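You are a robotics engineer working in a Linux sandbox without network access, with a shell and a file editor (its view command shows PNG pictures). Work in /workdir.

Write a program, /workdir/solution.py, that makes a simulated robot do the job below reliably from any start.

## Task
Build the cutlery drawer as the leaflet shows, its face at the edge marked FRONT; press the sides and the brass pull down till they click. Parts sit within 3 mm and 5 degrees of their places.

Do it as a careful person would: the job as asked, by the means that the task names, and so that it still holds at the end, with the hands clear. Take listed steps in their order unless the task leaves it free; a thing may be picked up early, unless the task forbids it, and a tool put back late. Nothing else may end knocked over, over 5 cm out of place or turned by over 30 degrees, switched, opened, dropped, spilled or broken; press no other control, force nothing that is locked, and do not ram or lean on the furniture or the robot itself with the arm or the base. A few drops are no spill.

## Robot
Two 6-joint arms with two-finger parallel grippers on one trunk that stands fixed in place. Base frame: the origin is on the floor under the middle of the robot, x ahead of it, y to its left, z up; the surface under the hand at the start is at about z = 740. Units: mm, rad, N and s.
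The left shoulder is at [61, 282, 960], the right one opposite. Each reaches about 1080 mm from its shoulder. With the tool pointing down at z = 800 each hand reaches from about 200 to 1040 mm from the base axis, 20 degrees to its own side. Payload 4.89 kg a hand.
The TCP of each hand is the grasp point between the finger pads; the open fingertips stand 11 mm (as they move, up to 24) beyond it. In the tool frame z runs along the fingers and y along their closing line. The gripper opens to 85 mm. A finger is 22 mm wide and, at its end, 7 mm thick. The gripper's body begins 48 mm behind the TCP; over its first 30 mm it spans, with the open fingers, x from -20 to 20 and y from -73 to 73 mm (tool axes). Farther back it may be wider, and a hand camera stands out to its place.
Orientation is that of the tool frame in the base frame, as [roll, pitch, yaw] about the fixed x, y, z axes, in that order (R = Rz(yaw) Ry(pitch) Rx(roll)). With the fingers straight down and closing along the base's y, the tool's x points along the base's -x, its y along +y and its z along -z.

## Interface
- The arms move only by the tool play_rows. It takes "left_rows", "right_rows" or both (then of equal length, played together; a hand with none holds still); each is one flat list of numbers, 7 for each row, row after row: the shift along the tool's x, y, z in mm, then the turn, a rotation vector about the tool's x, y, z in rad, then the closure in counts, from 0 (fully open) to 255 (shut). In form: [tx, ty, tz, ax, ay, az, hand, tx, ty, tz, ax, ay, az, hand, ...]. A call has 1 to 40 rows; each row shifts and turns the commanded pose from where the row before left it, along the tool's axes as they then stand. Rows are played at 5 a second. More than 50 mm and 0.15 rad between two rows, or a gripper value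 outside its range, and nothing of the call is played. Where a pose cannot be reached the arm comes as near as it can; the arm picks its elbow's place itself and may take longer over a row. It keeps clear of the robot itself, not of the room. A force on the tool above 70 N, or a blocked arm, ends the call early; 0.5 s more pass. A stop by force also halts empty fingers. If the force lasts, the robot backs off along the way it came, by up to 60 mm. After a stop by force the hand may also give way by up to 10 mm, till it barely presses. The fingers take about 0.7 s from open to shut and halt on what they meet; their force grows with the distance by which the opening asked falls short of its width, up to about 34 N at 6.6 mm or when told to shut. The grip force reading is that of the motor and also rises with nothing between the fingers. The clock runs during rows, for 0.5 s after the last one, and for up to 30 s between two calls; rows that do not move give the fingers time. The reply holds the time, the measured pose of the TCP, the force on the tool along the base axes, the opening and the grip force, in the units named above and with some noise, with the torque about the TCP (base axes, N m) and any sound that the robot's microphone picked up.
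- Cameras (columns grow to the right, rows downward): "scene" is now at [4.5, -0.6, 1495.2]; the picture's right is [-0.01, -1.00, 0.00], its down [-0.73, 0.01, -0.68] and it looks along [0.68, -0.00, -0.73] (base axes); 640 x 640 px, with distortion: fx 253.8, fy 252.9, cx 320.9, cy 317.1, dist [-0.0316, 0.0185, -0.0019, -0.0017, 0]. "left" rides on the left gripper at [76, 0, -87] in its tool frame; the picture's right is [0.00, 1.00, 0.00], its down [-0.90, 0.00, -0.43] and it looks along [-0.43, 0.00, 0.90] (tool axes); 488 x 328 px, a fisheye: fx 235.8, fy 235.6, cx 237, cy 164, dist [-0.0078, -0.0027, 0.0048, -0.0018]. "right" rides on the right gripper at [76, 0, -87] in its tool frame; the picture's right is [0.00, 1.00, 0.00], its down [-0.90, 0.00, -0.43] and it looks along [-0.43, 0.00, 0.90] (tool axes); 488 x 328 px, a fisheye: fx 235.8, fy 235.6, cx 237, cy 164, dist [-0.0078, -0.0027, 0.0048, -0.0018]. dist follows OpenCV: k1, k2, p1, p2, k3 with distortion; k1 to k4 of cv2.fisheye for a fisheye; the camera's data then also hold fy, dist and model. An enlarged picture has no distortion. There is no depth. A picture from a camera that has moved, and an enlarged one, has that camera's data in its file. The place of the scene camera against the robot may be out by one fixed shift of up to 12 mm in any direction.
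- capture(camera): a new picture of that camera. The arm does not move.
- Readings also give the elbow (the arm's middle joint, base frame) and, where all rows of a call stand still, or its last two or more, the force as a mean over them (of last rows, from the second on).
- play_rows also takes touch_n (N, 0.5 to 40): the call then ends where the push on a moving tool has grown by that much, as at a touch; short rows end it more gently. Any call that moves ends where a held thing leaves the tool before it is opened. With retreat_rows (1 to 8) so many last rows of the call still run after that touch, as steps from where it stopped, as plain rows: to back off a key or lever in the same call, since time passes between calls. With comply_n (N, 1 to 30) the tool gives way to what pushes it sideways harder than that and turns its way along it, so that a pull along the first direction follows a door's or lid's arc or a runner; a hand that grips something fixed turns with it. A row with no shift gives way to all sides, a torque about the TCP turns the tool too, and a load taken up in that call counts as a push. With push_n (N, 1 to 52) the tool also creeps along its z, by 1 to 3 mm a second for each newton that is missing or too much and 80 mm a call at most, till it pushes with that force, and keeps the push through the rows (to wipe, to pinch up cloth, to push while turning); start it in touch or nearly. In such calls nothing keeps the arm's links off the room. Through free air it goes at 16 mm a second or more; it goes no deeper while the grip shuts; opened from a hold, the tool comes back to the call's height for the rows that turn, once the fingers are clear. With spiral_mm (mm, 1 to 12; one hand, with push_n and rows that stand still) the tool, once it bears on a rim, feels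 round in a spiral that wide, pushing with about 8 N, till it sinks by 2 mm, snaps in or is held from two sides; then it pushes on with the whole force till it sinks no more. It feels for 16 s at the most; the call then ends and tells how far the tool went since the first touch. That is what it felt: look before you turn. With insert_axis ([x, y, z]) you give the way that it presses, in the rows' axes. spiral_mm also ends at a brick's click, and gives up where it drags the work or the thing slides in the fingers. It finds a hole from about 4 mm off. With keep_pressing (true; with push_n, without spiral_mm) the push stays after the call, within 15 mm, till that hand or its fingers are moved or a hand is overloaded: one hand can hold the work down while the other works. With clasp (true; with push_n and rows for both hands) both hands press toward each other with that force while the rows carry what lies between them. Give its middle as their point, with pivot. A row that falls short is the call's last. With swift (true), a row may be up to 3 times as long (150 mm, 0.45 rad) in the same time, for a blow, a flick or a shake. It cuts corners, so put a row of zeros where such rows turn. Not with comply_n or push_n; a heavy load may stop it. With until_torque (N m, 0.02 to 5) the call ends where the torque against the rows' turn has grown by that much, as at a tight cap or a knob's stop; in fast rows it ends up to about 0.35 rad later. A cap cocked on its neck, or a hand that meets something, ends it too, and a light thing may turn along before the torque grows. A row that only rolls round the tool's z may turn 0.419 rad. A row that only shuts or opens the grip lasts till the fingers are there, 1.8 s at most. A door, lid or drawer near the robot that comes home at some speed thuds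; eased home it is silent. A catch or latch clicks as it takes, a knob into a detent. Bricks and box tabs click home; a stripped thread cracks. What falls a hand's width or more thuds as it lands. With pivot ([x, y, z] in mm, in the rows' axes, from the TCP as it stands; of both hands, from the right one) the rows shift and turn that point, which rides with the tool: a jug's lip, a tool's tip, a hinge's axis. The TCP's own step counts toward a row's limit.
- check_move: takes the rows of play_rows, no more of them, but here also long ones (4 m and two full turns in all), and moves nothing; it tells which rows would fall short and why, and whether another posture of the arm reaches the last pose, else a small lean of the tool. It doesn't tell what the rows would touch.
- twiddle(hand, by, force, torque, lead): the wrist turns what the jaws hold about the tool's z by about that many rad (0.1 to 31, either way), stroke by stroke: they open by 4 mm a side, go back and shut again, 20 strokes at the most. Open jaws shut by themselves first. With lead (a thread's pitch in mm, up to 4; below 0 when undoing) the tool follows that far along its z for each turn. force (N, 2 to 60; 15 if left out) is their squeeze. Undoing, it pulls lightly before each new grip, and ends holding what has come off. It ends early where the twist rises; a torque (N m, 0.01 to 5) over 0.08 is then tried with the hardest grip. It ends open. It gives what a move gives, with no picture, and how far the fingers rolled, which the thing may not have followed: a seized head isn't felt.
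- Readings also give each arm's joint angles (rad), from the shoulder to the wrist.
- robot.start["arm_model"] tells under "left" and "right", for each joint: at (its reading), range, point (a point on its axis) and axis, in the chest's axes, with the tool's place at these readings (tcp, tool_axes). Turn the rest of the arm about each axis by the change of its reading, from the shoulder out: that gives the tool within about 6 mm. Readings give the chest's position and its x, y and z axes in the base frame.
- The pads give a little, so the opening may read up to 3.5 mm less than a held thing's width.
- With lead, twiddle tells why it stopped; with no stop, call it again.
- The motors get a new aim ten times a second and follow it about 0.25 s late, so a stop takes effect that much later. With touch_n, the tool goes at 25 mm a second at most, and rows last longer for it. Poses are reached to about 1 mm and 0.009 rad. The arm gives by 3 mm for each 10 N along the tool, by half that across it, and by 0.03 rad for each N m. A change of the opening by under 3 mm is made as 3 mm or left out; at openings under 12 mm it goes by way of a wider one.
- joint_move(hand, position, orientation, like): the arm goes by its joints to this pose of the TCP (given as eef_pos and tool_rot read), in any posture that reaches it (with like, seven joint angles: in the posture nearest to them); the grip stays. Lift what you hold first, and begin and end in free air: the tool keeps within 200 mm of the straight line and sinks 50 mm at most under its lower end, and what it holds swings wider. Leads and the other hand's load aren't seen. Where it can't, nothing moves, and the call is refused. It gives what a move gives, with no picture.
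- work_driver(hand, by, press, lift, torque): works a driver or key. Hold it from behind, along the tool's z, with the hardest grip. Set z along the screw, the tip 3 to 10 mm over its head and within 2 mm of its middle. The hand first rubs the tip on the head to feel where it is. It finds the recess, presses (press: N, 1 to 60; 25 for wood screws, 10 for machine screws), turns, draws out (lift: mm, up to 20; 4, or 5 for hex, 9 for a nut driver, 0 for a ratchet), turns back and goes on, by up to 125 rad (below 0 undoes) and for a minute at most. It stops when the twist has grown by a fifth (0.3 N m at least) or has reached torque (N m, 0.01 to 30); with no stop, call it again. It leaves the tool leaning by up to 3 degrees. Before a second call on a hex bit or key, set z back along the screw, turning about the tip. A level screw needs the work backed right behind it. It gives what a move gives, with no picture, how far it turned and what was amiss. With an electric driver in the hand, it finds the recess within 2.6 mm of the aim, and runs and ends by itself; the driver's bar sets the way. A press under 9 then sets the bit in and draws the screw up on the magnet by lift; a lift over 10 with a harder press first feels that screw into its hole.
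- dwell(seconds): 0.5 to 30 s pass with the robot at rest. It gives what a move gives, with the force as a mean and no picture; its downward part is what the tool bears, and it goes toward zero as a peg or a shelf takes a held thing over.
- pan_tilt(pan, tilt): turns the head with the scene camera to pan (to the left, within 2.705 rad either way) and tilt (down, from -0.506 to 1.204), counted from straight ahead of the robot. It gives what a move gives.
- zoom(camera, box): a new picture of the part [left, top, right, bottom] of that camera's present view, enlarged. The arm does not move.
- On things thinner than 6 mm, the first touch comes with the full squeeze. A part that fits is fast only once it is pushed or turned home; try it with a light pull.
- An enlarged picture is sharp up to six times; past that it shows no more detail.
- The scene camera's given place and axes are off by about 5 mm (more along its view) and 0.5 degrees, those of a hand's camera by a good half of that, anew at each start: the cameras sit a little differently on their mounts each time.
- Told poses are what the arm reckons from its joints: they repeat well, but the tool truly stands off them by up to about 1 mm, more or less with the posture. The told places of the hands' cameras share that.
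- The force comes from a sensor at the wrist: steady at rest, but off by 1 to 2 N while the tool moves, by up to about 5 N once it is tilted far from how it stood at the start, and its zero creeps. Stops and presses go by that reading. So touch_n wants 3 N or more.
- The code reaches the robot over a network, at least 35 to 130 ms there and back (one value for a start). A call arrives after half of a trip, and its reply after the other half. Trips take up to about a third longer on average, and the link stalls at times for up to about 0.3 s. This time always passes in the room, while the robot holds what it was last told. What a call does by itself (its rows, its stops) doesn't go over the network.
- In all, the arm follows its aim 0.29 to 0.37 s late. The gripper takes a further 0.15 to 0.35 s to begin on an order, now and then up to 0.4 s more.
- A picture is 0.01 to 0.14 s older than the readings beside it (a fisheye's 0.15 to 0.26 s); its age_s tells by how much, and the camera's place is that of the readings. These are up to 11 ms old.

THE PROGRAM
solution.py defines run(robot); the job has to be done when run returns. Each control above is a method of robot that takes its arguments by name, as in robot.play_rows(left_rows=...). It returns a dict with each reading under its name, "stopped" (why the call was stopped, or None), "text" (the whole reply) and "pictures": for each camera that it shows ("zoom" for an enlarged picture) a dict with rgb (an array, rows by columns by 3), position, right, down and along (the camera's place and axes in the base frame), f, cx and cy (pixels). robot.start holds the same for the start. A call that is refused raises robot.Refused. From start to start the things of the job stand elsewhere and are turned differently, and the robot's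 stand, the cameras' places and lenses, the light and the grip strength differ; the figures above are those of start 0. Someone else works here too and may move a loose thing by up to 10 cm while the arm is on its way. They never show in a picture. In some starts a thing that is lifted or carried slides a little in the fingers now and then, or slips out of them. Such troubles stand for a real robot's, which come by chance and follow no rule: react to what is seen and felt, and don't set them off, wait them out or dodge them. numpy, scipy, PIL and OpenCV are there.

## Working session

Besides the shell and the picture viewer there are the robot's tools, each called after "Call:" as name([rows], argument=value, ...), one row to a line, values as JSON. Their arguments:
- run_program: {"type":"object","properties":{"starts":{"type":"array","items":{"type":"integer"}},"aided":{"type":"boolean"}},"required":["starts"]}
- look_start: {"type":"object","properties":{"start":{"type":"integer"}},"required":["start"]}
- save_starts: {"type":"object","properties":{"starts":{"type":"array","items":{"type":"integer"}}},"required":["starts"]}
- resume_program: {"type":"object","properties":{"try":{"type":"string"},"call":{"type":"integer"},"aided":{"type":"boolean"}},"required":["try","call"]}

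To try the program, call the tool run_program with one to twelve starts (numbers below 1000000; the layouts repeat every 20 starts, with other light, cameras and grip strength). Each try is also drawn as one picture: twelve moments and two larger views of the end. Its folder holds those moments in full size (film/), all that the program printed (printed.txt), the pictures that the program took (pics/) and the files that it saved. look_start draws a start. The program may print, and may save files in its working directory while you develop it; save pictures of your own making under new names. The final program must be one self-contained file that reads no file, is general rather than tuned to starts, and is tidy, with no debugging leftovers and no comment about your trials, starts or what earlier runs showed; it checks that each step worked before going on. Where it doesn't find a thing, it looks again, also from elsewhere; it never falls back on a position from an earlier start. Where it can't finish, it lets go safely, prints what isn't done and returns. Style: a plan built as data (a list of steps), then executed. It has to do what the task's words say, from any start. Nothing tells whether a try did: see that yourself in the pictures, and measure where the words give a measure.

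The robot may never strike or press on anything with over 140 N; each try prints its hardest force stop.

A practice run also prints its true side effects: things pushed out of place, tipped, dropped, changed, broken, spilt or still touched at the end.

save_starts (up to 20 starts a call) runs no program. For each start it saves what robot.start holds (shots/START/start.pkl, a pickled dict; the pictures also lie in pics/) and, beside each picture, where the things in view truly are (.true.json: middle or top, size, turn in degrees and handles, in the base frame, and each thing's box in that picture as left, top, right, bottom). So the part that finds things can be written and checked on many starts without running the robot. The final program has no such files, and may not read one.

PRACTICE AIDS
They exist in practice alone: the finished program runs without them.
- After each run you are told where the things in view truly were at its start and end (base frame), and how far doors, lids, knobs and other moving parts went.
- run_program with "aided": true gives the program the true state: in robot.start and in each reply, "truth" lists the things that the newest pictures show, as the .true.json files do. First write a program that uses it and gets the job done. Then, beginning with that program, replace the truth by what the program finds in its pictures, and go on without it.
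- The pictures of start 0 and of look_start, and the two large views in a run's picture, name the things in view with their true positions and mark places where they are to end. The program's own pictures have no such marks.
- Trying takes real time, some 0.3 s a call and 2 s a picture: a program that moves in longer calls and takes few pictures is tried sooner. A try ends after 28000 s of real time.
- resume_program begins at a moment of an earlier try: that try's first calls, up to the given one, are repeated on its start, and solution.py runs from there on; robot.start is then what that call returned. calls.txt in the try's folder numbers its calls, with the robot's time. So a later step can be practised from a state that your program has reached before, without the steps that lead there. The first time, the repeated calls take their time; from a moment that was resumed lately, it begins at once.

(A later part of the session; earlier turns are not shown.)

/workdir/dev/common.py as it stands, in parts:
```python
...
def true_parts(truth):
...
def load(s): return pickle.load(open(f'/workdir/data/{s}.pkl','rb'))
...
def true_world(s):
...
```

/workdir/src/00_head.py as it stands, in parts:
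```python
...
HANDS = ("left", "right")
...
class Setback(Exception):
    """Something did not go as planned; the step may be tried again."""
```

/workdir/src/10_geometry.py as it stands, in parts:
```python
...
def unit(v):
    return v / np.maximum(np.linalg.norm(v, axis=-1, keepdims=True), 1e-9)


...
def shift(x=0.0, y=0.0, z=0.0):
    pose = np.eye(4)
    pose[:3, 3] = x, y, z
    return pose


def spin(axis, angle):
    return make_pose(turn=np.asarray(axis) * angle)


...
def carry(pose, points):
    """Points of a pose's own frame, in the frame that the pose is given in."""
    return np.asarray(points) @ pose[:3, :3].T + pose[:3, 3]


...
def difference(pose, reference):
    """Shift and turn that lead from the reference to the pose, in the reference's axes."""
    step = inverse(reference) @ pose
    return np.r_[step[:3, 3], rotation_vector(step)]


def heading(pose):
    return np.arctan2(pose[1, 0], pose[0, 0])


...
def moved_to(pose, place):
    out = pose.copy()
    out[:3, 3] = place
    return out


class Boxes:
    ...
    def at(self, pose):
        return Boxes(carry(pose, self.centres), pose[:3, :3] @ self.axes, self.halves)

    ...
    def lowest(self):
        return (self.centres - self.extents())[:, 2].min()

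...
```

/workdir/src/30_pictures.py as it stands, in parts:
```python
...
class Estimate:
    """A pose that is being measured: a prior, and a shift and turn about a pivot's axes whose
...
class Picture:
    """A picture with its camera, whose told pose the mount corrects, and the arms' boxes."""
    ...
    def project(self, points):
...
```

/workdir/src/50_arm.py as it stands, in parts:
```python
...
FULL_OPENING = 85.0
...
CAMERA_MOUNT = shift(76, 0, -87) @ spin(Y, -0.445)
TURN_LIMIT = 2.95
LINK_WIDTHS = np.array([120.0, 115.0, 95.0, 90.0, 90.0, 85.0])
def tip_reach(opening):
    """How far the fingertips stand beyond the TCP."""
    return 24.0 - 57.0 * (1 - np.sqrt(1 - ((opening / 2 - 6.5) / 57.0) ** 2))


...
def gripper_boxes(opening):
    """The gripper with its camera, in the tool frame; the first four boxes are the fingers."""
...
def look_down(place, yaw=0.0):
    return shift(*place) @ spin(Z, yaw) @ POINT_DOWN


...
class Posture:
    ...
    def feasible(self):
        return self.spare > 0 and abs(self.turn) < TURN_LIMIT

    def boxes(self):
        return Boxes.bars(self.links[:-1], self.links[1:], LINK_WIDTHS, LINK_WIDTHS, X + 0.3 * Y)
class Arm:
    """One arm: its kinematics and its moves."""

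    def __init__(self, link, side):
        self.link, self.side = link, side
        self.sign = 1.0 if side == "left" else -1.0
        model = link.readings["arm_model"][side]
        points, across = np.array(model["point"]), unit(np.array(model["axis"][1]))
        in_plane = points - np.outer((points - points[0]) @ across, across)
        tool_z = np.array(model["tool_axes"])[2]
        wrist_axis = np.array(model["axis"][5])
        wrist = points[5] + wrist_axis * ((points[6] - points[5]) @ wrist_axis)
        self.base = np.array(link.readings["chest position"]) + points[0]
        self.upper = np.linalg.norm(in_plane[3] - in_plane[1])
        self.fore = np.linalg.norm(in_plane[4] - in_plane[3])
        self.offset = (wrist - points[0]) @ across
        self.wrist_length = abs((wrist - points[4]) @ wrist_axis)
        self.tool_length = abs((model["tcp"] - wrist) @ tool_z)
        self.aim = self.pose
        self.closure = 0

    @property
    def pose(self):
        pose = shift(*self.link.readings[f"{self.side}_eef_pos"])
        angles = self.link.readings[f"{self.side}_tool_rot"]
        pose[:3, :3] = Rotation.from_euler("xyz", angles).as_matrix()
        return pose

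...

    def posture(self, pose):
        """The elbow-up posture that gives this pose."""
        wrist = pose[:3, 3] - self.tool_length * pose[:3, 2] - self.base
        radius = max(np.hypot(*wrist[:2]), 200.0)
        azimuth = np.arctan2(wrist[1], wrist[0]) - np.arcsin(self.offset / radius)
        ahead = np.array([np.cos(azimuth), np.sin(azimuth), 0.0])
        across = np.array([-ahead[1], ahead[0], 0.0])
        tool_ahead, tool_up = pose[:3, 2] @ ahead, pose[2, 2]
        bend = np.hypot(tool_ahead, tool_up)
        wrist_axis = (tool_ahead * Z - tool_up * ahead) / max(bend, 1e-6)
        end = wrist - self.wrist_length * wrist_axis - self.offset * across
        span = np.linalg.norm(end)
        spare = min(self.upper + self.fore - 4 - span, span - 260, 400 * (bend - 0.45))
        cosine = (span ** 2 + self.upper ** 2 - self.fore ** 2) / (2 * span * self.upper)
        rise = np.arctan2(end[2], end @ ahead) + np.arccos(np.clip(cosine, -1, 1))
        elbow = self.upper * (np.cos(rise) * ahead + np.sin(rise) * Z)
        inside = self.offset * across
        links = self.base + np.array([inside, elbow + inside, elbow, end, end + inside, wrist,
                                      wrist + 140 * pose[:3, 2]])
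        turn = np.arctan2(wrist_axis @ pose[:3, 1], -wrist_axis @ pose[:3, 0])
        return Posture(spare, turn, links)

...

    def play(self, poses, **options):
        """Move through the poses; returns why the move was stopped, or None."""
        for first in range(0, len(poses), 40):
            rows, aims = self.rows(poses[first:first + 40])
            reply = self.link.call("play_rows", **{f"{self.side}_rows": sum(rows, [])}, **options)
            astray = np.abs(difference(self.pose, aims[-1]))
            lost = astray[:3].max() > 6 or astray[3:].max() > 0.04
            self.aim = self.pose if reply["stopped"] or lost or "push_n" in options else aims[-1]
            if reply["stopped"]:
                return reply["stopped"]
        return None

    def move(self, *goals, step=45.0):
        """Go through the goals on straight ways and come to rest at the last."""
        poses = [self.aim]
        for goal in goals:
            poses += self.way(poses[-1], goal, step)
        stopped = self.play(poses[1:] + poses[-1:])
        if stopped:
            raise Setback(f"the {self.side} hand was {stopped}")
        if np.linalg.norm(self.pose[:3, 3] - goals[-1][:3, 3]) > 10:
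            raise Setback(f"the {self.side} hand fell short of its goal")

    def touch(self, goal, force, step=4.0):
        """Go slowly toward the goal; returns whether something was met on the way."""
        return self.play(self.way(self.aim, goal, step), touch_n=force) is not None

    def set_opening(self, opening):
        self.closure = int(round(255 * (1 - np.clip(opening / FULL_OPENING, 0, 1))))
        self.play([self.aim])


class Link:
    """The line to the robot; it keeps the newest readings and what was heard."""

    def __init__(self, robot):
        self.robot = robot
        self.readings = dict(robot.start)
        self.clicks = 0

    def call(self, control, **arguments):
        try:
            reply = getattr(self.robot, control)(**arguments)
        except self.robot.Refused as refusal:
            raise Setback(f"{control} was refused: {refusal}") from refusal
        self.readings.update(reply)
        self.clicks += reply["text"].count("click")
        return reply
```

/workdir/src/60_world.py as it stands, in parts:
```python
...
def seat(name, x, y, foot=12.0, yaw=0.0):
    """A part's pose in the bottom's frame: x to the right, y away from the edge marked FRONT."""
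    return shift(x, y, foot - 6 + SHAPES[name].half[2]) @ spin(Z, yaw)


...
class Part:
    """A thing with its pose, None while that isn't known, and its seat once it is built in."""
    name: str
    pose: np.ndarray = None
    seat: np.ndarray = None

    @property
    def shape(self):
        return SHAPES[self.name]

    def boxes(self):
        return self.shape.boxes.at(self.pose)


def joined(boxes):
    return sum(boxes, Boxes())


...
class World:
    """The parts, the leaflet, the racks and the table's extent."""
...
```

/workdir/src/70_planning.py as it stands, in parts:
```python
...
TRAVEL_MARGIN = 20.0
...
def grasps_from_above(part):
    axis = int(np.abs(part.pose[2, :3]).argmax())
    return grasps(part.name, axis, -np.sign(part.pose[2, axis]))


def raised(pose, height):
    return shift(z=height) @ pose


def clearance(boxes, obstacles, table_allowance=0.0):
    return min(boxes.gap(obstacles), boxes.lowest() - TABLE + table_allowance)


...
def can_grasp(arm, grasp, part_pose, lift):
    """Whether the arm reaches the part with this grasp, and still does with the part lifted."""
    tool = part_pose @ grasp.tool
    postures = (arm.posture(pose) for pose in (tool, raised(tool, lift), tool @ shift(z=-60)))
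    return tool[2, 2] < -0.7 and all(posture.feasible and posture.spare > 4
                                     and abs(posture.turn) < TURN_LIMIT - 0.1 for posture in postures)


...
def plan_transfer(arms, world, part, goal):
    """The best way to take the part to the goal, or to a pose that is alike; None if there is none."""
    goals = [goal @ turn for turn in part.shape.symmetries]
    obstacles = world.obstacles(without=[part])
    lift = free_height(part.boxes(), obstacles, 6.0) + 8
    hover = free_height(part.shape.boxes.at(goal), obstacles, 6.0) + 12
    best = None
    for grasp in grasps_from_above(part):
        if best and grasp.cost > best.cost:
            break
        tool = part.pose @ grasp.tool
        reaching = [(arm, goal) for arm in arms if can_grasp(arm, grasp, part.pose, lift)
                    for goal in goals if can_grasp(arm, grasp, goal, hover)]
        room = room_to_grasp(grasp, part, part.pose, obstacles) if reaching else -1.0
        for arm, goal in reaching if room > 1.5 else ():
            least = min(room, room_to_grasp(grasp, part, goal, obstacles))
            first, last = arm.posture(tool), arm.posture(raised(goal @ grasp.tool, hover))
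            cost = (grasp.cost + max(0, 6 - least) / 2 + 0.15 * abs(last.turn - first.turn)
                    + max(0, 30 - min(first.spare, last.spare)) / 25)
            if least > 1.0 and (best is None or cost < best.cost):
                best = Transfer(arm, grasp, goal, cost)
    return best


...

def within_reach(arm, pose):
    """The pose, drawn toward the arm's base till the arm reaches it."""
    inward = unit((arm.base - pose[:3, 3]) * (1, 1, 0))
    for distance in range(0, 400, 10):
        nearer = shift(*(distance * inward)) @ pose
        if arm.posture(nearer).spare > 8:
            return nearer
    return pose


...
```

```bash
cd /workdir; cat dev/t_find.py dev/t_plan.py dev/t_cal.py dev/t_leaf.py dev/dump.py
```

```text
exec(open('/workdir/dev/common.py').read())
ORDER=['bottom','leaflet','till','inner front','back','face','right side','left side','cross divider']+['long divider']*3+['short divider']*2+['pull']
def rests(name,mode):
    h=SHAPES[name].half
    if name=='leaflet': return [shift(z=TABLE+3)@spin(X,-0.5)@shift(z=h[2])]
    hs={'bottom':(0,),'till':(0,),'pull':(0,)}.get(name,(0,10))
    if mode==0: return [shift(z=TABLE+k+h[2]) for k in hs]
    return [shift(z=TABLE+8+h[2])]+[shift(z=TABLE+4+h[1])@spin(X,a*np.pi/2) for a in (-1,1)]
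for s in map(int,sys.argv[1:]):
    d,m,pics,parts=calibrated(s)
    tiles=[p for p in pics if p.tag.startswith('tile')]
    allp=tiles+[p for p in pics if p.tag in('sides','boards','bottom0')]
    known=Boxes(); out=[]; t0=time.time(); left=list(ORDER)
    for name in ORDER:
        left.remove(name)
        sh=SHAPES[name]
        for mode,spread in ((0,RESTING),(1,LEANING)):
            r=rests(name,mode)
            r=[moved_to(x,[0,0,x[2,3]]) for x in r]
            c=candidates(tiles,sh,r,spread,known,np.array([850,0]),900,6)
            f=identify(name,c,allp,spread,known,[LOOKALIKES[name]] if LOOKALIKES.get(name) in left else [])
            if f and f.score>0.6 or name!='cross divider': break
        if f is None: out.append(f'{name[:7]} NONE'); continue
        if f.score>0.4: known=known+sh.boxes.grown(10 if name=='leaflet' else 1.5).at(f.pose)
        errs=[(np.linalg.norm(e[:3]),np.degrees(np.linalg.norm(e[3:]))) for n,P,t in parts if n==name for S in sh.symmetries for e in [difference(f.pose@S,P)]]
        e=min(errs,key=lambda e:e[0]+e[1]) if errs else (0,0)
        out.append(f'{name[:7]} {f.score:.2f}'+(f' !{e[0]:.0f}/{e[1]:.0f}' if e[0]>3 or e[1]>2 else ''))
    print(s,'%.0fs'%(time.time()-t0),'|'.join(out),flush=True)
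exec(open('/workdir/dev/common.py').read())
def brief(t,part):
    if t is None: return 'NONE'
    g=t.grasp.tool; tilt=np.degrees(np.arccos(abs(g[2,2])))
    return f"{t.arm.side[0]}{t.cost:.1f}"+(f"t{tilt:.0f}" if tilt>1 else '')
for s in map(int,sys.argv[1:]):
    d,arms,w=true_world(s); t0=time.time()
    site=plan_site(arms,w,PLAN); t1=time.time()
    out=[f'{s} {t1-t0:.0f}s drag {(site[:2,3]-w.bottom.pose[:2,3]).round().astype(int)}']
    for p in in_the_way(w,site,PLAN):
        clear=swept(w.bottom.shape.boxes,w.bottom.pose,site).grown(-30)+finished_drawer(PLAN).at(site)
        t=plan_parking(arms,w,p,clear,lambda g:True)
        out.append(f'park {p.name[:5]} {brief(t,p)} {t.goal[:2,3].astype(int) if t else ""}')
        if t: p.pose=t.goal
    w.set_drawer(site)
    for st in PLAN:
        p=[p for p in w.parts if p.name==st.part and p.seat is None][0]
        t=plan_transfer(arms,w,p,site@st.seat) if p.pose is not None else None
        out.append(brief(t,p)); p.seat=st.seat; p.pose=site@st.seat
    print(' '.join(out),f'{time.time()-t1:.0f}s',flush=True)
exec(open('/workdir/dev/common.py').read())
np.set_printoptions(precision=2,suppress=True,linewidth=200)
for s in map(int,sys.argv[1:]):
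    d=load(s); m=new_mounts(); pics=pics_of(d,m); parts=true_parts(d['truth'])
    B=[P for n,P,t in parts if n=='bottom'][0]
    others=sumboxes([SHAPES[n].boxes.grown(3).at(P) for n,P,t in parts if n!='bottom'])
    e=Estimate(B,[10,10,0.3,.001,.001,.05])
    S=[Sighting(p,SHAPES['bottom'],e,others) for p in pics if p.tag.startswith('bottom')]
    t=time.time(); sd=fit(S,[e,m['left'],m['right']],(8,4,2,1)); t=time.time()-t
    k=np.array([1,1,1,1e3,1e3,1e3])
    print(s,'t %.2f'%t,'B',e.change*k,'L',m['left'].change*k,'R',m['right'].change*k)
    if len(sys.argv)<4:
        print('sd',sd*k)
        for x in S:
            e2=Estimate(e.pose,[3,3,3,.01,.01,.01]); fit([Sighting(x.picture,x.shape,e2,others)],[e2],(1.5,1))
            print(x.picture.cam,x.picture.tag,'%.2f'%x.support()[1].mean(),e2.change*k)
mont([draw([x],1) for x in S],[x.picture.tag for x in S],'/workdir/pics/m.png',3)
exec(open('/workdir/dev/common.py').read())
d,m,pics,parts=calibrated(24)
X0,Y0=865,-145
allb=sumboxes([SHAPES[n].boxes.grown(2).at(P) for n,P,t in parts])
p0=pics[0]; dist=d['shots'][0]['pic']['dist']
Kc=np.array([[p0.focal[0],0,p0.centre[0]],[0,p0.focal[1],p0.centre[1]],[0,0,1]])
p0.rgb=cv2.undistort(p0.rgb,Kc,dist)
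for H in (280,297,310):
  for lean in (0.15,0.25,0.35):
    sh=Shape('white',(420,2,H),spacing=8)
    foot=shift(X0+195,Y0+55,740)@spin(Z,-np.pi/2-0.107)
    e=Estimate(foot@spin(X,-lean)@shift(z=H/2),[5,5,2,.1,.005,.03],foot)
    S=[Sighting(p,sh,e,allb) for p in pics if p.tag in('scene','tile0','tile400','bottom0','bottom1')]
    fit(S,[e],(10,6,3,1.5))
    print(H,lean,e.change*K6,[round(float(x.support()[1].mean()),2) for x in S if len(x.support()[1])])
import sys,pickle,cv2,numpy as np
def mont(ims,names,out,cols,W=None):
    H=max(i.shape[0] for i in ims); Wd=max(i.shape[1] for i in ims)
    o=[]
    for f,i in zip(names,ims):
        c=np.zeros((H,Wd,3),np.uint8); c[:i.shape[0],:i.shape[1]]=i[:,:,::-1]
        cv2.putText(c,str(f),(3,14),0,0.45,(0,255,0),1); o.append(c)
    while len(o)%cols: o.append(np.zeros_like(o[0]))
    m=np.vstack([np.hstack(o[i:i+cols]) for i in range(0,len(o),cols)])
    if W: m=cv2.resize(m,None,fx=W/m.shape[1],fy=W/m.shape[1],interpolation=cv2.INTER_AREA)
    cv2.imwrite(out,m)
if __name__=='__main__':
    cols=int(sys.argv[1]); ims=[];names=[]
    for a in sys.argv[2:]:
        s,t=a.split(':'); d=pickle.load(open(f'/workdir/data/{s}.pkl','rb'))
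        for sh in d['shots']:
            if any(sh['tag']==x or (x.endswith('*') and sh['tag'].startswith(x[:-1])) for x in t.split(',')):
                ims.append(sh['pic']['rgb']); names.append(f"{s} {sh['cam']} {sh['tag']}")
    mont(ims,names,'/workdir/pics/m.png',cols)
```

View /workdir/start0/pics/000_scene.png

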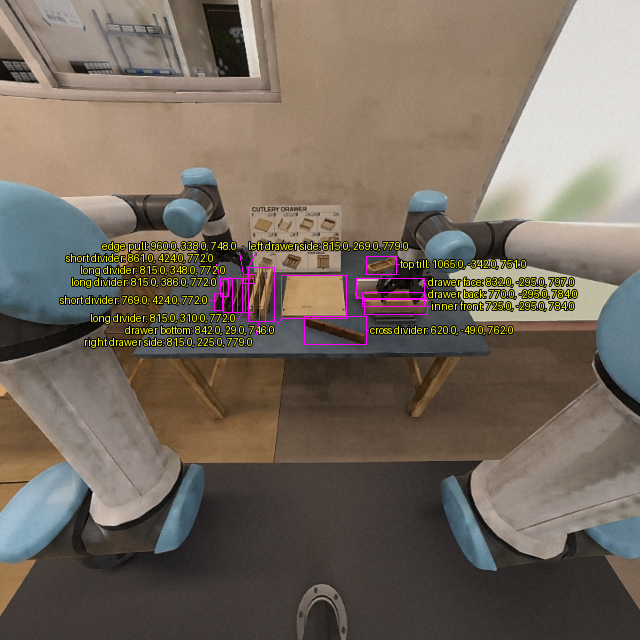

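```bash
cd /workdir; python3 dev/dump.py 3 '21:tile*' && cp pics/m.png pics/m1.png; python3 - <<'E'
import cv2
m=cv2.imread('/workdir/pics/m1.png'); cv2.imwrite('/workdir/pics/m1.png',cv2.resize(m,None,fx=.7,fy=.7,interpolation=cv2.INTER_AREA))
E
python3 dev/dump.py 3 '21:bottom*'; python3 - <<'E'
exec(open('/workdir/dev/common.py').read())
for s in range(20,40):
    d=load(s); P={ (n if n not in('long divider','short divider') else n+str(i)):p for i,(n,p,t) in enumerate(true_parts(d['truth']))}
    f=lambda n: ('%4.0f %4.0f %4.0f'%(*P[n][:2,3],np.degrees(heading(P[n]))) if n in P else ' '*14)
    print(s%20,'B',f('bottom'),'|RS',f('right side'),'|X',f('cross divider'),'|F',f('face'),'|P',f('pull'),'|T',f('till'))
E
```

```text
0 B  842   29  -90 |RS  815  225    0 |X  620  -49   67 |F  820 -295  -90 |P  960  338   96 |T 1065 -342  -63
1 B  852   54   90 |RS  865  275    0 |X  660 -167  -74 |F  870 -245  -90 |P 1070  344   -2 |T 1107 -232  157
2 B  630 -107   -8 |RS  765   75    0 |X  546 -435  107 |F  770 -445  -90 |P  863  -85 -108 |T 1009 -401  -19
3 B  888  -49  178 |RS  865  125    0 |X  667 -134 -117 |F  870 -395  -90 |P  861  440 -165 |T 1106 -342   36
4 B  834 -102  -92 |RS  865   75    0 |X  864 -257   -4 |F  947 -434   93 |P  873  358   84 |T 1025 -521  -87
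5 B  804  -21  -87 |RS  765  175    0 |X  535 -127   87 |F  770 -345  -90 |P  956  201  111 |T  935 -387  158
6 B  772  -73  -83 |RS  765  125    0 |X  616 -174 -145 |F  770 -395  -90 |P 1011  216   98 |T  941 -440  -94
7 B  609   91  -90 |RS  715  275    0 |X  599  -78 -169 |F  720 -245  -90 |P  838   11  152 |T  832 -288   90
8 B  694  -77   99 |RS  815  125    0 |X  726 -234 -179 |F  909 -396   87 |P  920  -75 -153 |T 1068 -407   96
9 B  689  104  -94 |RS  715  275    0 |X  692   50  167 |F  720 -245  -90 |P 1008  349  148 |T  891 -259 -109
10 B  736   31   93 |RS  715  225    0 |X  508  -86   63 |F  720 -295  -90 |P  973  335 -147 |T  864 -386 -105
11 B  701   65  -83 |RS  715  275    0 |X  516 -213 -130 |F  720 -245  -90 |P  968  450  -26 |T  961 -244  -86
12 B  629 -112  178 |RS  715   75    0 |X  519 -386   58 |F  720 -445  -90 |P  840  349   -9 |T  883 -400   91
13 B  804  -12   84 |RS  865  175    0 |X  651 -299  -62 |F  870 -345  -90 |P  950  460  -65 |T 1017 -411   64
14 B  754  -78  -95 |RS  815  125    0 |X  611 -333  103 |F  820 -395  -90 |P 1039  317  -20 |T  928 -401  -81
15 B  783  -29 -100 |RS  815  175    0 |X  617 -324  -93 |F  820 -345  -90 |P  635  302 -104 |T  986 -425   53
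16 B  708  -55  -87 |RS  715  125    0 |X  580 -395  -90 |F  720 -395  -90 |P  775  401   86 |T  838 -354 -110
17 B  806    4   93 |RS  815  175    0 |X  787 -172 -179 |F  820 -345  -90 |P 1100  312 -172 |T 1002 -367 -158
18 B  673   20   -3 |RS  715  225    0 |X  477 -164 -101 |F  720 -295  -90 |P  877  378  -34 |T  956 -303  133
19 B  733   29 -175 |RS  715  225    0 |X  518 -118 -121 |F  720 -295  -90 |P  958  444   11 |T  926 -271   26
```

View /workdir/pics/m1.png

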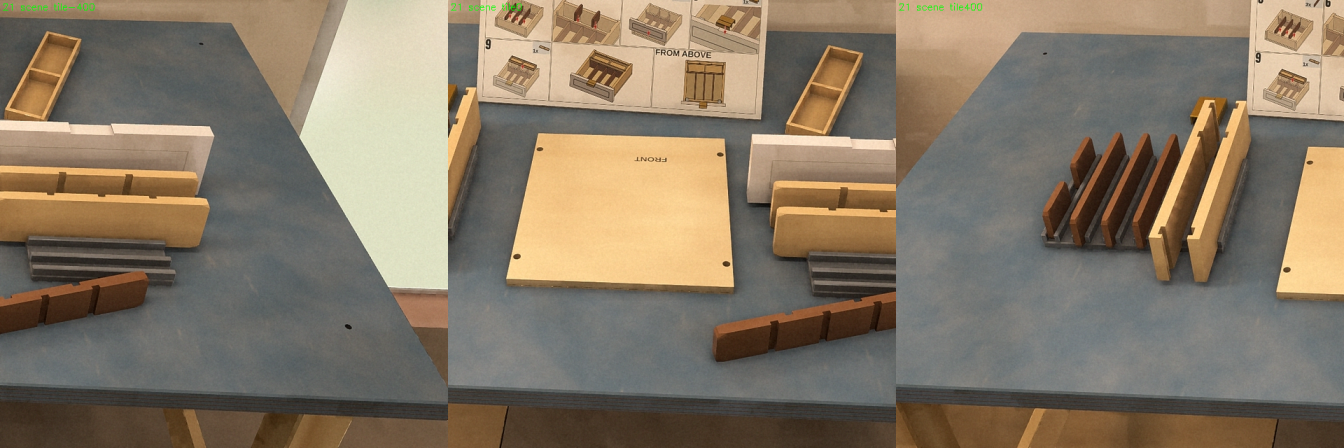

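View /workdir/pics/m.png

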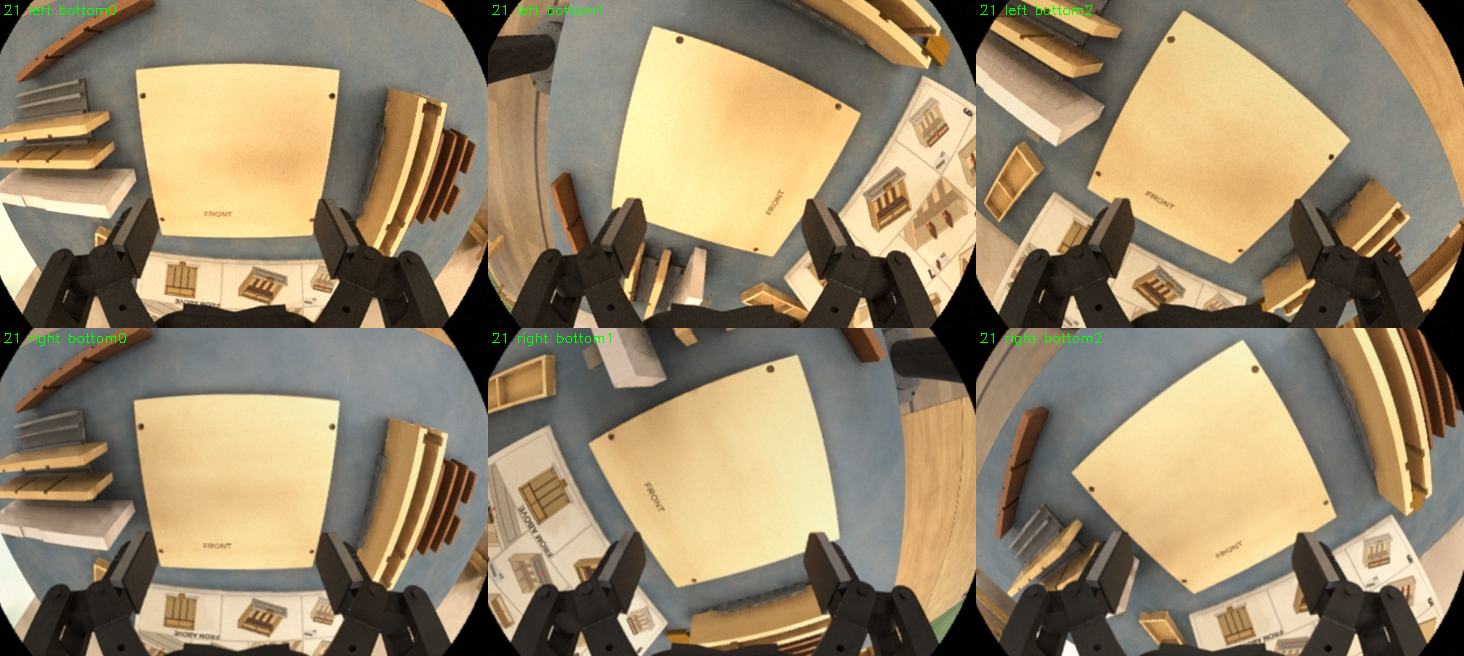

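```bash
cd /workdir; export OMP_NUM_THREADS=1 OPENBLAS_NUM_THREADS=1; python3 - <<'E'
exec(open('/workdir/dev/common.py').read())
for s in (21,33,28,30,37,20,24):
    d,arms,w=true_world(s)
    p=[p for p in w.parts if p.name=='right side'][0]
    g=grasps_from_above(p)
    g=[x for x in g if x.cost<0.01]
    for dx,dy in((0,0),(-150,0),(-150,-60),(-150,60)):
        site=shift(dx,dy)@w.bottom.pose
        print(s,dx,dy,[('%.2f %.2f'%(arms[0].posture(p.pose@x.tool).turn,arms[0].posture(site@PLAN[1].seat@x.tool).turn)) for x in g])
print(d['start']['arm_model']['left']['range'])
E
```

```text
21 0 0 ['-0.01 3.01', '3.13 -0.14']
21 -150 0 ['-0.01 2.98', '3.13 -0.17']
21 -150 -60 ['-0.01 2.89', '3.13 -0.25']
21 -150 60 ['-0.01 3.07', '3.13 -0.08']
33 0 0 ['-0.14 3.02', '3.01 -0.12']
33 -150 0 ['-0.14 2.97', '3.01 -0.17']
33 -150 -60 ['-0.14 2.89', '3.01 -0.25']
33 -150 60 ['-0.14 3.06', '3.01 -0.08']
28 0 0 ['-0.21 2.62', '2.94 -0.52']
28 -150 0 ['-0.21 2.53', '2.94 -0.61']
28 -150 -60 ['-0.21 2.44', '2.94 -0.70']
28 -150 60 ['-0.21 2.63', '2.94 -0.51']
30 0 0 ['-0.09 2.90', '3.05 -0.24']
30 -150 0 ['-0.09 2.85', '3.05 -0.29']
30 -150 -60 ['-0.09 2.75', '3.05 -0.39']
30 -150 60 ['-0.09 2.95', '3.05 -0.19']
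37 0 0 ['-0.14 2.88', '3.00 -0.26']
37 -150 0 ['-0.14 2.83', '3.00 -0.31']
37 -150 -60 ['-0.14 2.75', '3.00 -0.40']
37 -150 60 ['-0.14 2.93', '3.00 -0.22']
20 0 0 ['-0.08 -0.44', '3.06 2.70']
20 -150 0 ['-0.08 -0.52', '3.06 2.62']
20 -150 -60 ['-0.08 -0.58', '3.06 2.56']
20 -150 60 ['-0.08 -0.45', '3.06 2.69']
24 0 0 ['-0.25 -0.53', '2.89 2.61']
24 -150 0 ['-0.25 -0.62', '2.89 2.52']
24 -150 -60 ['-0.25 -0.67', '2.89 2.47']
24 -150 60 ['-0.25 -0.56', '2.89 2.58']
[[-2.96706, 2.96706], [-1.65806, 1.95477], [0.0, 0.0], [0.03491, 2.86234], [-1.15192, 4.76475], [-2.96706, 2.96706], [-3.05433, 3.05433]]
```

```bash
cd /workdir; python3 - <<'E'
exec(open('/workdir/dev/common.py').read())
d=load(21)
for sh in d['shots']:
    if sh['tag'] in('scene','tile400','dividers','dividers_z'):
        print(sh['tag'],{k:v for k,v in sh['pic'].items() if k!='rgb'})
print(d['start'].keys())
print(d['truth'][0]); print(d['truth'][5])
for s in range(20,40): 
    st=load(s)['start']; print(np.round(st['left_eef_pos']),np.round(st['right_eef_pos']),st['head pan, tilt'],end=' | ')
E
cat runs/011_start39/printed.txt | head; ls runs/011_start39; head -20 runs/011_start39/calls.txt
```

```text
scene {'position': array([  16.4,    6.2, 1519.6]), 'right': array([ 0.06, -1.  ,  0.  ]), 'down': array([-0.53, -0.03, -0.84]), 'along': array([ 0.84,  0.05, -0.54]), 'f': 261.0, 'cx': 320.9, 'cy': 317.1, 'fy': 260.0, 'dist': array([-0.03,  0.02, -0.  , -0.  ,  0.  ]), 'model': 'radial', 'age_s': 0.081}
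tile400 {'position': array([  16.4,    6.2, 1519.6]), 'right': array([ 0.06, -1.  ,  0.  ]), 'down': array([-0.53, -0.03, -0.84]), 'along': array([ 0.84,  0.05, -0.54]), 'f': 1261.8, 'cx': 716.9, 'cy': 98.5, 'age_s': 0.099}
dividers {'position': array([765.7, 398.4, 979.2]), 'right': array([-0.,  1., -0.]), 'down': array([0.9 , 0.  , 0.43]), 'along': array([ 0.43, -0.  , -0.9 ]), 'f': 235.8, 'cx': 237.0, 'cy': 164.0, 'fy': 235.6, 'dist': array([-0.01, -0.  ,  0.  , -0.  ]), 'model': 'fisheye', 'age_s': 0.182}
dividers_z {'position': array([765.7, 398.5, 979.2]), 'right': array([-0.,  1., -0.]), 'down': array([0.9 , 0.  , 0.43]), 'along': array([ 0.43, -0.  , -0.9 ]), 'f': 442.2, 'cx': 243.8, 'cy': 243.8, 'age_s': 0.186}
dict_keys(['stopped', 'text', 'time_s', 'left_eef_pos', 'left_tool_rot', 'left_force', 'left_moment', 'left_gripper_width', 'left_grasp_force', 'left_joint angles', 'left_elbow', 'right_eef_pos', 'right_tool_rot', 'right_force', 'right_moment', 'right_gripper_width', 'right_grasp_force', 'right_joint angles', 'right_elbow', 'chest position', 'chest axes', 'head pan, tilt', 'truth', 'arm_model'])
{'name': 'drawer bottom', 'centre': [852.0, 54.0, 746.0], 'size': [260.0, 270.0, 12.0], 'yaw': 90.0, 'tilt': 0, 'foot_top_z': [740.0, 752.0]}
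{'name': 'long divider', 'centre': [865.0, 398.0, 772.0], 'size': [176.0, 8.0, 45.0], 'yaw': 0.0, 'tilt': 0, 'foot_top_z': [750.0, 795.0]}
[689. 291. 994.] [ 588. -178.  982.] [0.049, 0.894] | [ 638.  368. 1000.] [ 586. -180. 1052.] [0.061, 0.564] | [ 593.  154. 1049.] [ 527. -305. 1052.] [-0.19, 0.874] | [ 695.  332. 1009.] [ 629. -265. 1032.] [-0.031, 0.77] | [ 592.  226. 1031.] [ 510. -345. 1072.] [-0.098, 0.747] | [ 518.  215. 1025.] [ 576. -186. 1086.] [-0.047, 0.981] | [ 610.  179. 1016.] [ 556. -225. 1019.] [-0.127, 0.983] | [ 607.  296. 1084.] [ 607. -212. 1085.] [0.086, 0.887] | [615. 218. 979.] [ 634. -379. 1053.] [-0.166, 0.728] | [ 620.  342. 1080.] [ 546. -125. 1025.] [0.04, 0.808] | [ 686.  363. 1028.] [ 512. -230. 1082.] [-0.009, 0.799] | [570. 277. 995.] [ 546. -126.  994.] [0.026, 0.771] | [ 554.   82. 1003.] [ 579. -431. 1021.] [-0.126, 0.85] | [ 651.  232. 1042.] [ 630. -308.  998.] [-0.012, 0.672] | [ 644.  266. 1006.] [ 566. -385.  985.] [-0.094, 0.782] | [ 568.  186. 1033.] [ 526. -312. 1076.] [-0.033, 0.913] | [528. 188. 984.] [ 501. -252. 1065.] [-0.105, 0.927] | [ 513.  227. 1079.] [ 644. -287. 1012.] [0.026, 0.677] | [566. 338. 988.] [ 670. -251. 1056.] [0.035, 0.883] | [664. 383. 994.] [ 534. -171. 1007.] [-0.017, 0.857] | calls.txt
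data.pkl
film
film.png
pics
printed.txt
solution.py
1 3.3 s play_rows
2 3.4 s capture
3 3.5 s zoom
4 3.7 s zoom
5 3.8 s zoom
6 7.3 s play_rows
7 7.4 s capture
8 9.0 s play_rows
9 9.1 s capture
10 9.2 s zoom
11 11.6 s play_rows
12 11.6 s capture
13 11.7 s zoom
14 15.1 s play_rows
15 15.2 s capture
16 18.4 s play_rows
17 18.5 s capture
18 22.4 s play_rows
19 22.5 s capture
20 25.7 s play_rows
```

```bash
cd /workdir; python3 - <<'E'
import re
p='src/50_arm.py'; s=open(p).read()
s=s.replace("TURN_LIMIT = 2.95","TURN_LIMIT = 3.02")
s=s.replace('''    """One arm: its kinematics and its moves."""''','''    """One arm: its kinematics, its moves and its load, whose pose in the tool frame is the hold."""''')
s=s.replace('''        self.aim = self.pose
        self.closure = 0
''','''        self.aim, self.closure = self.pose, 0
        self.load, self.hold, self.held_width = None, None, 0.0
''')
s=s.replace('''    def posture(self, pose):''','''    def moving(self):
        """The boxes of the gripper and its load, in the tool frame."""
        gripper = gripper_boxes(round(self.opening))
        return gripper + self.load.shape.boxes.at(self.hold) if self.load else gripper

    def posture(self, pose):''')
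a=s.index('    def play(self, poses'); b=s.index('class Link')
s=s[:a]+'''    def play(self, poses, **options):
        """Move through the poses; returns why the move was stopped, or None."""
        for first in range(0, len(poses), 40):
            rows, aims = self.rows(poses[first:first + 40])
            reply = self.link.call("play_rows", **{f"{self.side}_rows": sum(rows, [])}, **options)
            self.aim = self.pose if reply["stopped"] or "push_n" in options else aims[-1]
            if self.load:
                self.follow_load(reply["stopped"] or "")
            if reply["stopped"]:
                return reply["stopped"]
        return None

    def follow_load(self, stop):
        self.load.pose = self.pose @ self.hold
        if "left the tool" in stop or self.opening < self.held_width - 4.5:
            part, self.load = self.load, None
            part.lose()
            raise Setback(f"the {part.name} slipped out of the {self.side} hand")

    def move(self, *goals, step=45.0):
        """Go through free air, on straight ways through the goals, and come to rest at the last."""
        poses = [self.aim]
        for goal in goals:
            poses += self.way(poses[-1], goal, step)
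        for _ in range(3):
            stopped = self.play(poses[1:] + poses[-1:])
            if stopped:
                raise Setback(f"the {self.side} hand was stopped: {stopped}")
            astray = np.abs(difference(self.pose, goals[-1]))
            if astray[:3].max() < 1.0 and astray[3:].max() < 0.009:
                return
            self.aim = self.pose
            poses = [self.aim, *self.way(self.aim, goals[-1])]
        if astray[:3].max() > 6:
            raise Setback(f"the {self.side} hand fell short of its goal")

    def touch(self, goal, force):
        """Go slowly toward the goal; returns whether something was met on the way."""
        return self.play(self.way(self.aim, goal, 4.0), touch_n=force) is not None

    def set_opening(self, opening):
        closure = int(round(255 * (1 - np.clip(opening / FULL_OPENING, 0, 1))))
        if closure != self.closure:
            self.closure = closure
            self.play([self.aim])


'''+s[b:]
open(p,'w').write(s)

p='src/60_world.py'; s=open(p).read()
s=s.replace('''    """A thing with its pose, None while that isn't known, and its seat once it is built in."""
    name: str
    pose: np.ndarray = None
    seat: np.ndarray = None
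''','''    """A thing with its pose, None while that isn't known, and its seat once it is built in."""
    name: str
    pose: np.ndarray = None
    seat: np.ndarray = None
    last_place: np.ndarray = None
''')
s=s.replace('''        return self.shape.boxes.at(self.pose)

''','''        return self.shape.boxes.at(self.pose)

    def lose(self):
        self.last_place, self.pose, self.seat = self.pose[:3, 3], None, None

''',1)
open(p,'w').write(s)

p='src/70_planning.py'; s=open(p).read()
s=s.replace('''def clearance(boxes, obstacles, table_allowance=0.0):
    return min(boxes.gap(obstacles), boxes.lowest() - TABLE + table_allowance)''','''def clearance(boxes, obstacles):
    return min(boxes.gap(obstacles), boxes.lowest() - TABLE)''')
s=s.replace('''    postures = (arm.posture(pose) for pose in (tool, raised(tool, lift), tool @ shift(z=-60)))
    return tool[2, 2] < -0.7 and all(posture.feasible and posture.spare > 4
                                     and abs(posture.turn) < TURN_LIMIT - 0.1 for posture in postures)
''','''    return tool[2, 2] < -0.7 and all(arm.posture(pose).easy for pose in
                                     (tool, raised(tool, lift), tool @ shift(z=-60)))
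''')
s=s.replace('''                    + max(0, 30 - min(first.spare, last.spare)) / 25)''','''                    + max(first.strain, last.strain))''')
open(p,'w').write(s)
p='src/50_arm.py'; s=open(p).read()
s=s.replace('''        return self.spare > 0 and abs(self.turn) < TURN_LIMIT

''','''        return self.spare > -2 and abs(self.turn) < TURN_LIMIT

    @property
    def easy(self):
        """Whether there is room left for corrections."""
        return self.spare > 4 and abs(self.turn) < TURN_LIMIT - 0.05

    @property
    def strain(self):
        return max(0, 30 - self.spare) / 25 + 10 * max(0, abs(self.turn) - TURN_LIMIT + 0.2)

''')
open(p,'w').write(s)
E
cat > src/75_cell.py <<'E'
# ---------------------------------------------------------------------------------------------
# The robot in its surroundings
# ---------------------------------------------------------------------------------------------

HAND_MOUNT = (1.8, 1.8, 4.5, 0.004, 0.004, 0.004)
SCENE_MOUNT = (10.0, 10.0, 12.0, 0.01, 0.01, 0.01)
REST_PLACE = np.array([420.0, 680.0, 1030.0])


class Cell:
    """The arms, the cameras and what is known of the table."""

    def __init__(self, robot, names):
        self.link, self.world = Link(robot), World(names)
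        self.arms = [Arm(self.link, side) for side in HANDS]
        self.mounts = {side: Estimate(np.eye(4), HAND_MOUNT) for side in HANDS}
        self.mounts["scene"] = Estimate(np.eye(4), SCENE_MOUNT)
        self.overview = self.picture(robot.start["pictures"]["scene"], "scene")

    def other(self, arm):
        return self.arms[1 - self.arms.index(arm)]

    def picture(self, data, camera):
        return Picture(data, self.mounts[camera], joined(arm.boxes() for arm in self.arms))

    def capture(self, arm):
        reply = self.link.call("capture", camera=arm.side)
        return self.picture(reply["pictures"][arm.side], arm.side)

    def zoom(self, camera, view, points):
        """An enlarged picture of the part of the camera's view that shows the points."""
        pixels = view.project(points)
        low, high = pixels.min(0), pixels.max(0)
        size = np.clip((high - low).max() + 6, view.size.max() / 7, view.size.min())
        corner = np.clip((low + high - size) / 2, 0, view.size - size)
        box = [int(value) for value in (*corner, *(corner + size))]
        return self.picture(self.link.call("zoom", camera=camera, box=box)["pictures"]["zoom"], camera)

    def from_afar(self, place, radius):
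        """The scene camera's picture of what lies within the radius of a place."""
        return self.zoom("scene", self.overview, place + radius * np.array([X, -X, Y, -Y]))

    def travel(self, arm, goal):
        """Move the arm, with its load, clear of all that is known."""
        obstacles = self.world.obstacles(without=[arm.load]) + self.other(arm).boxes()
        arm.move(*plan_route(arm, arm.aim, goal, arm.moving(), obstacles))

    def rest(self, arm):
        """Take the arm out of the way."""
        pose = look_down(REST_PLACE * (1, arm.sign, 1))
        if np.linalg.norm(arm.pose[:3, 3] - pose[:3, 3]) > 20:
            self.travel(arm, pose)

    def engage(self, arm):
        """Leave the table to this arm."""
        self.rest(self.other(arm))

    def view(self, arm, target, distance, turn=0.0):
        """A picture of the target by the arm's camera, or None if the arm can't get there."""
        pose = viewpoint(arm, target, distance, turn, self.world.obstacles())
        if pose is None:
            return None
        self.engage(arm)
        self.travel(arm, pose)
        return self.capture(arm)

    def nearest(self, place):
        """The arms, the one nearer to the place first."""
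        return sorted(self.arms, key=lambda arm: np.linalg.norm(arm.base - place))


E
python3 - <<'E'
p='/workdir/src/70_planning.py'; s=open(p).read()
a=s.index('def within_reach')
s=s[:a]+'''def leaning_out(arm, place, lean, turn):
    """The tool at a place, pointing down but for a lean away from the arm's base."""
    outward = unit((place - arm.base) * (1, 1, 0))
    tool = look_down((0, 0, 0), np.arctan2(outward[1], outward[0]) + turn)
    return moved_to(spin(np.cross(outward, Z), lean) @ tool, place)


def viewpoint(arm, target, distance, turn, obstacles):
    """A pose of the tool, well above the table, from which its camera looks at the target."""
    for lean in np.arange(0, 0.85, 0.05):
        pose = leaning_out(arm, target, lean, turn)
        pose = moved_to(pose, 2 * target - carry(pose @ CAMERA_MOUNT, distance * Z))
        pose = raised(pose, max(0, TABLE + 150 - pose[2, 3]))
        if arm.posture(pose).easy and gripper_boxes(FULL_OPENING).at(pose).gap(obstacles) > 25:
            return pose
    return None


def plan_fingertip(arms, places, obstacles):
    """An arm and a pose that sets its shut fingertips on the first of the places, with room to
    carry them on to the others."""
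    options = []
    for arm, lean, turn in itertools.product(arms, np.arange(0, 0.55, 0.1), np.arange(-4, 5) * 0.5):
        pose = leaning_out(arm, places[0], lean, turn) @ shift(z=-tip_reach(0))
        poses = [shift(*(place - places[0])) @ pose for place in places]
        postures = [arm.posture(raised(pose, height)) for pose in poses for height in (-15, 30)]
        if all(posture.easy for posture in postures):
            room = min(gripper_boxes(0).at(raised(pose, 8)).gap(obstacles) for pose in poses)
            cost = (8 * lean + max(posture.strain for posture in postures) + max(0, 6 - room)
                    + 0.1 * abs(postures[0].turn - arm.posture(arm.pose).turn)
                    + np.linalg.norm(arm.pose[:3, 3] - places[0]) / 400)
            options.append((cost, arm, pose))
    if not options:
        raise Setback("no hand reaches the place to press on")
    return min(options, key=lambda option: option[0])[1:]


def within_reach(arm, pose):
    """The pose, drawn toward the arm's base till the arm reaches it."""
    inward = unit((arm.base - pose[:3, 3]) * (1, 1, 0))
    for distance in range(0, 400, 10):
        nearer = shift(*(distance * inward)) @ pose
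        if arm.posture(nearer).spare > 8:
            return nearer
    return pose


def plan_route(arm, start, goal, moving, obstacles):
    """Poses to go through to the goal, low but clear of the obstacles.  The moving boxes are
    those of the gripper and its load, in the tool frame."""
    ends = [(end[:3, 3], max(clearance(moving.at(end), obstacles), 0)) for end in (start, goal)]

    def free(pose):
        posture = arm.posture(pose)
        wanted = min(gap - 1 + max(0, np.linalg.norm(pose[:3, 3] - place) - 60) / 4
                     for place, gap in ends)
        return (posture.feasible and posture.boxes().gap(obstacles) > 10
                and clearance(moving.at(pose), obstacles) >= min(wanted, TRAVEL_MARGIN))

    def passable(corners):
        ways = (arm.way(first, second, 25.0, 0.12) for first, second in zip(corners, corners[1:]))
        return all(free(pose) for way in ways for pose in way)

    if passable([start, goal]):
        return [goal]
    for height in np.arange(min(start[2, 3], goal[2, 3]), 1150, 12.0):
        first, last = (within_reach(arm, raised(end, max(0, height - end[2, 3])))
                       for end in (start, goal))
        way = arm.way(first, last)
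        middle = way[len(way) // 2]
        detour = shift(*(100 * unit((arm.base - middle[:3, 3]) * (1, 1, 0)))) @ middle
        for corners in ([first, last, goal], [first, detour, last, goal]):
            if passable([start, *corners]):
                return corners
    raise Setback(f"the {arm.side} hand has no clear way")


'''
open(p,'w').write(s)
E
```

```text
(no output)
```

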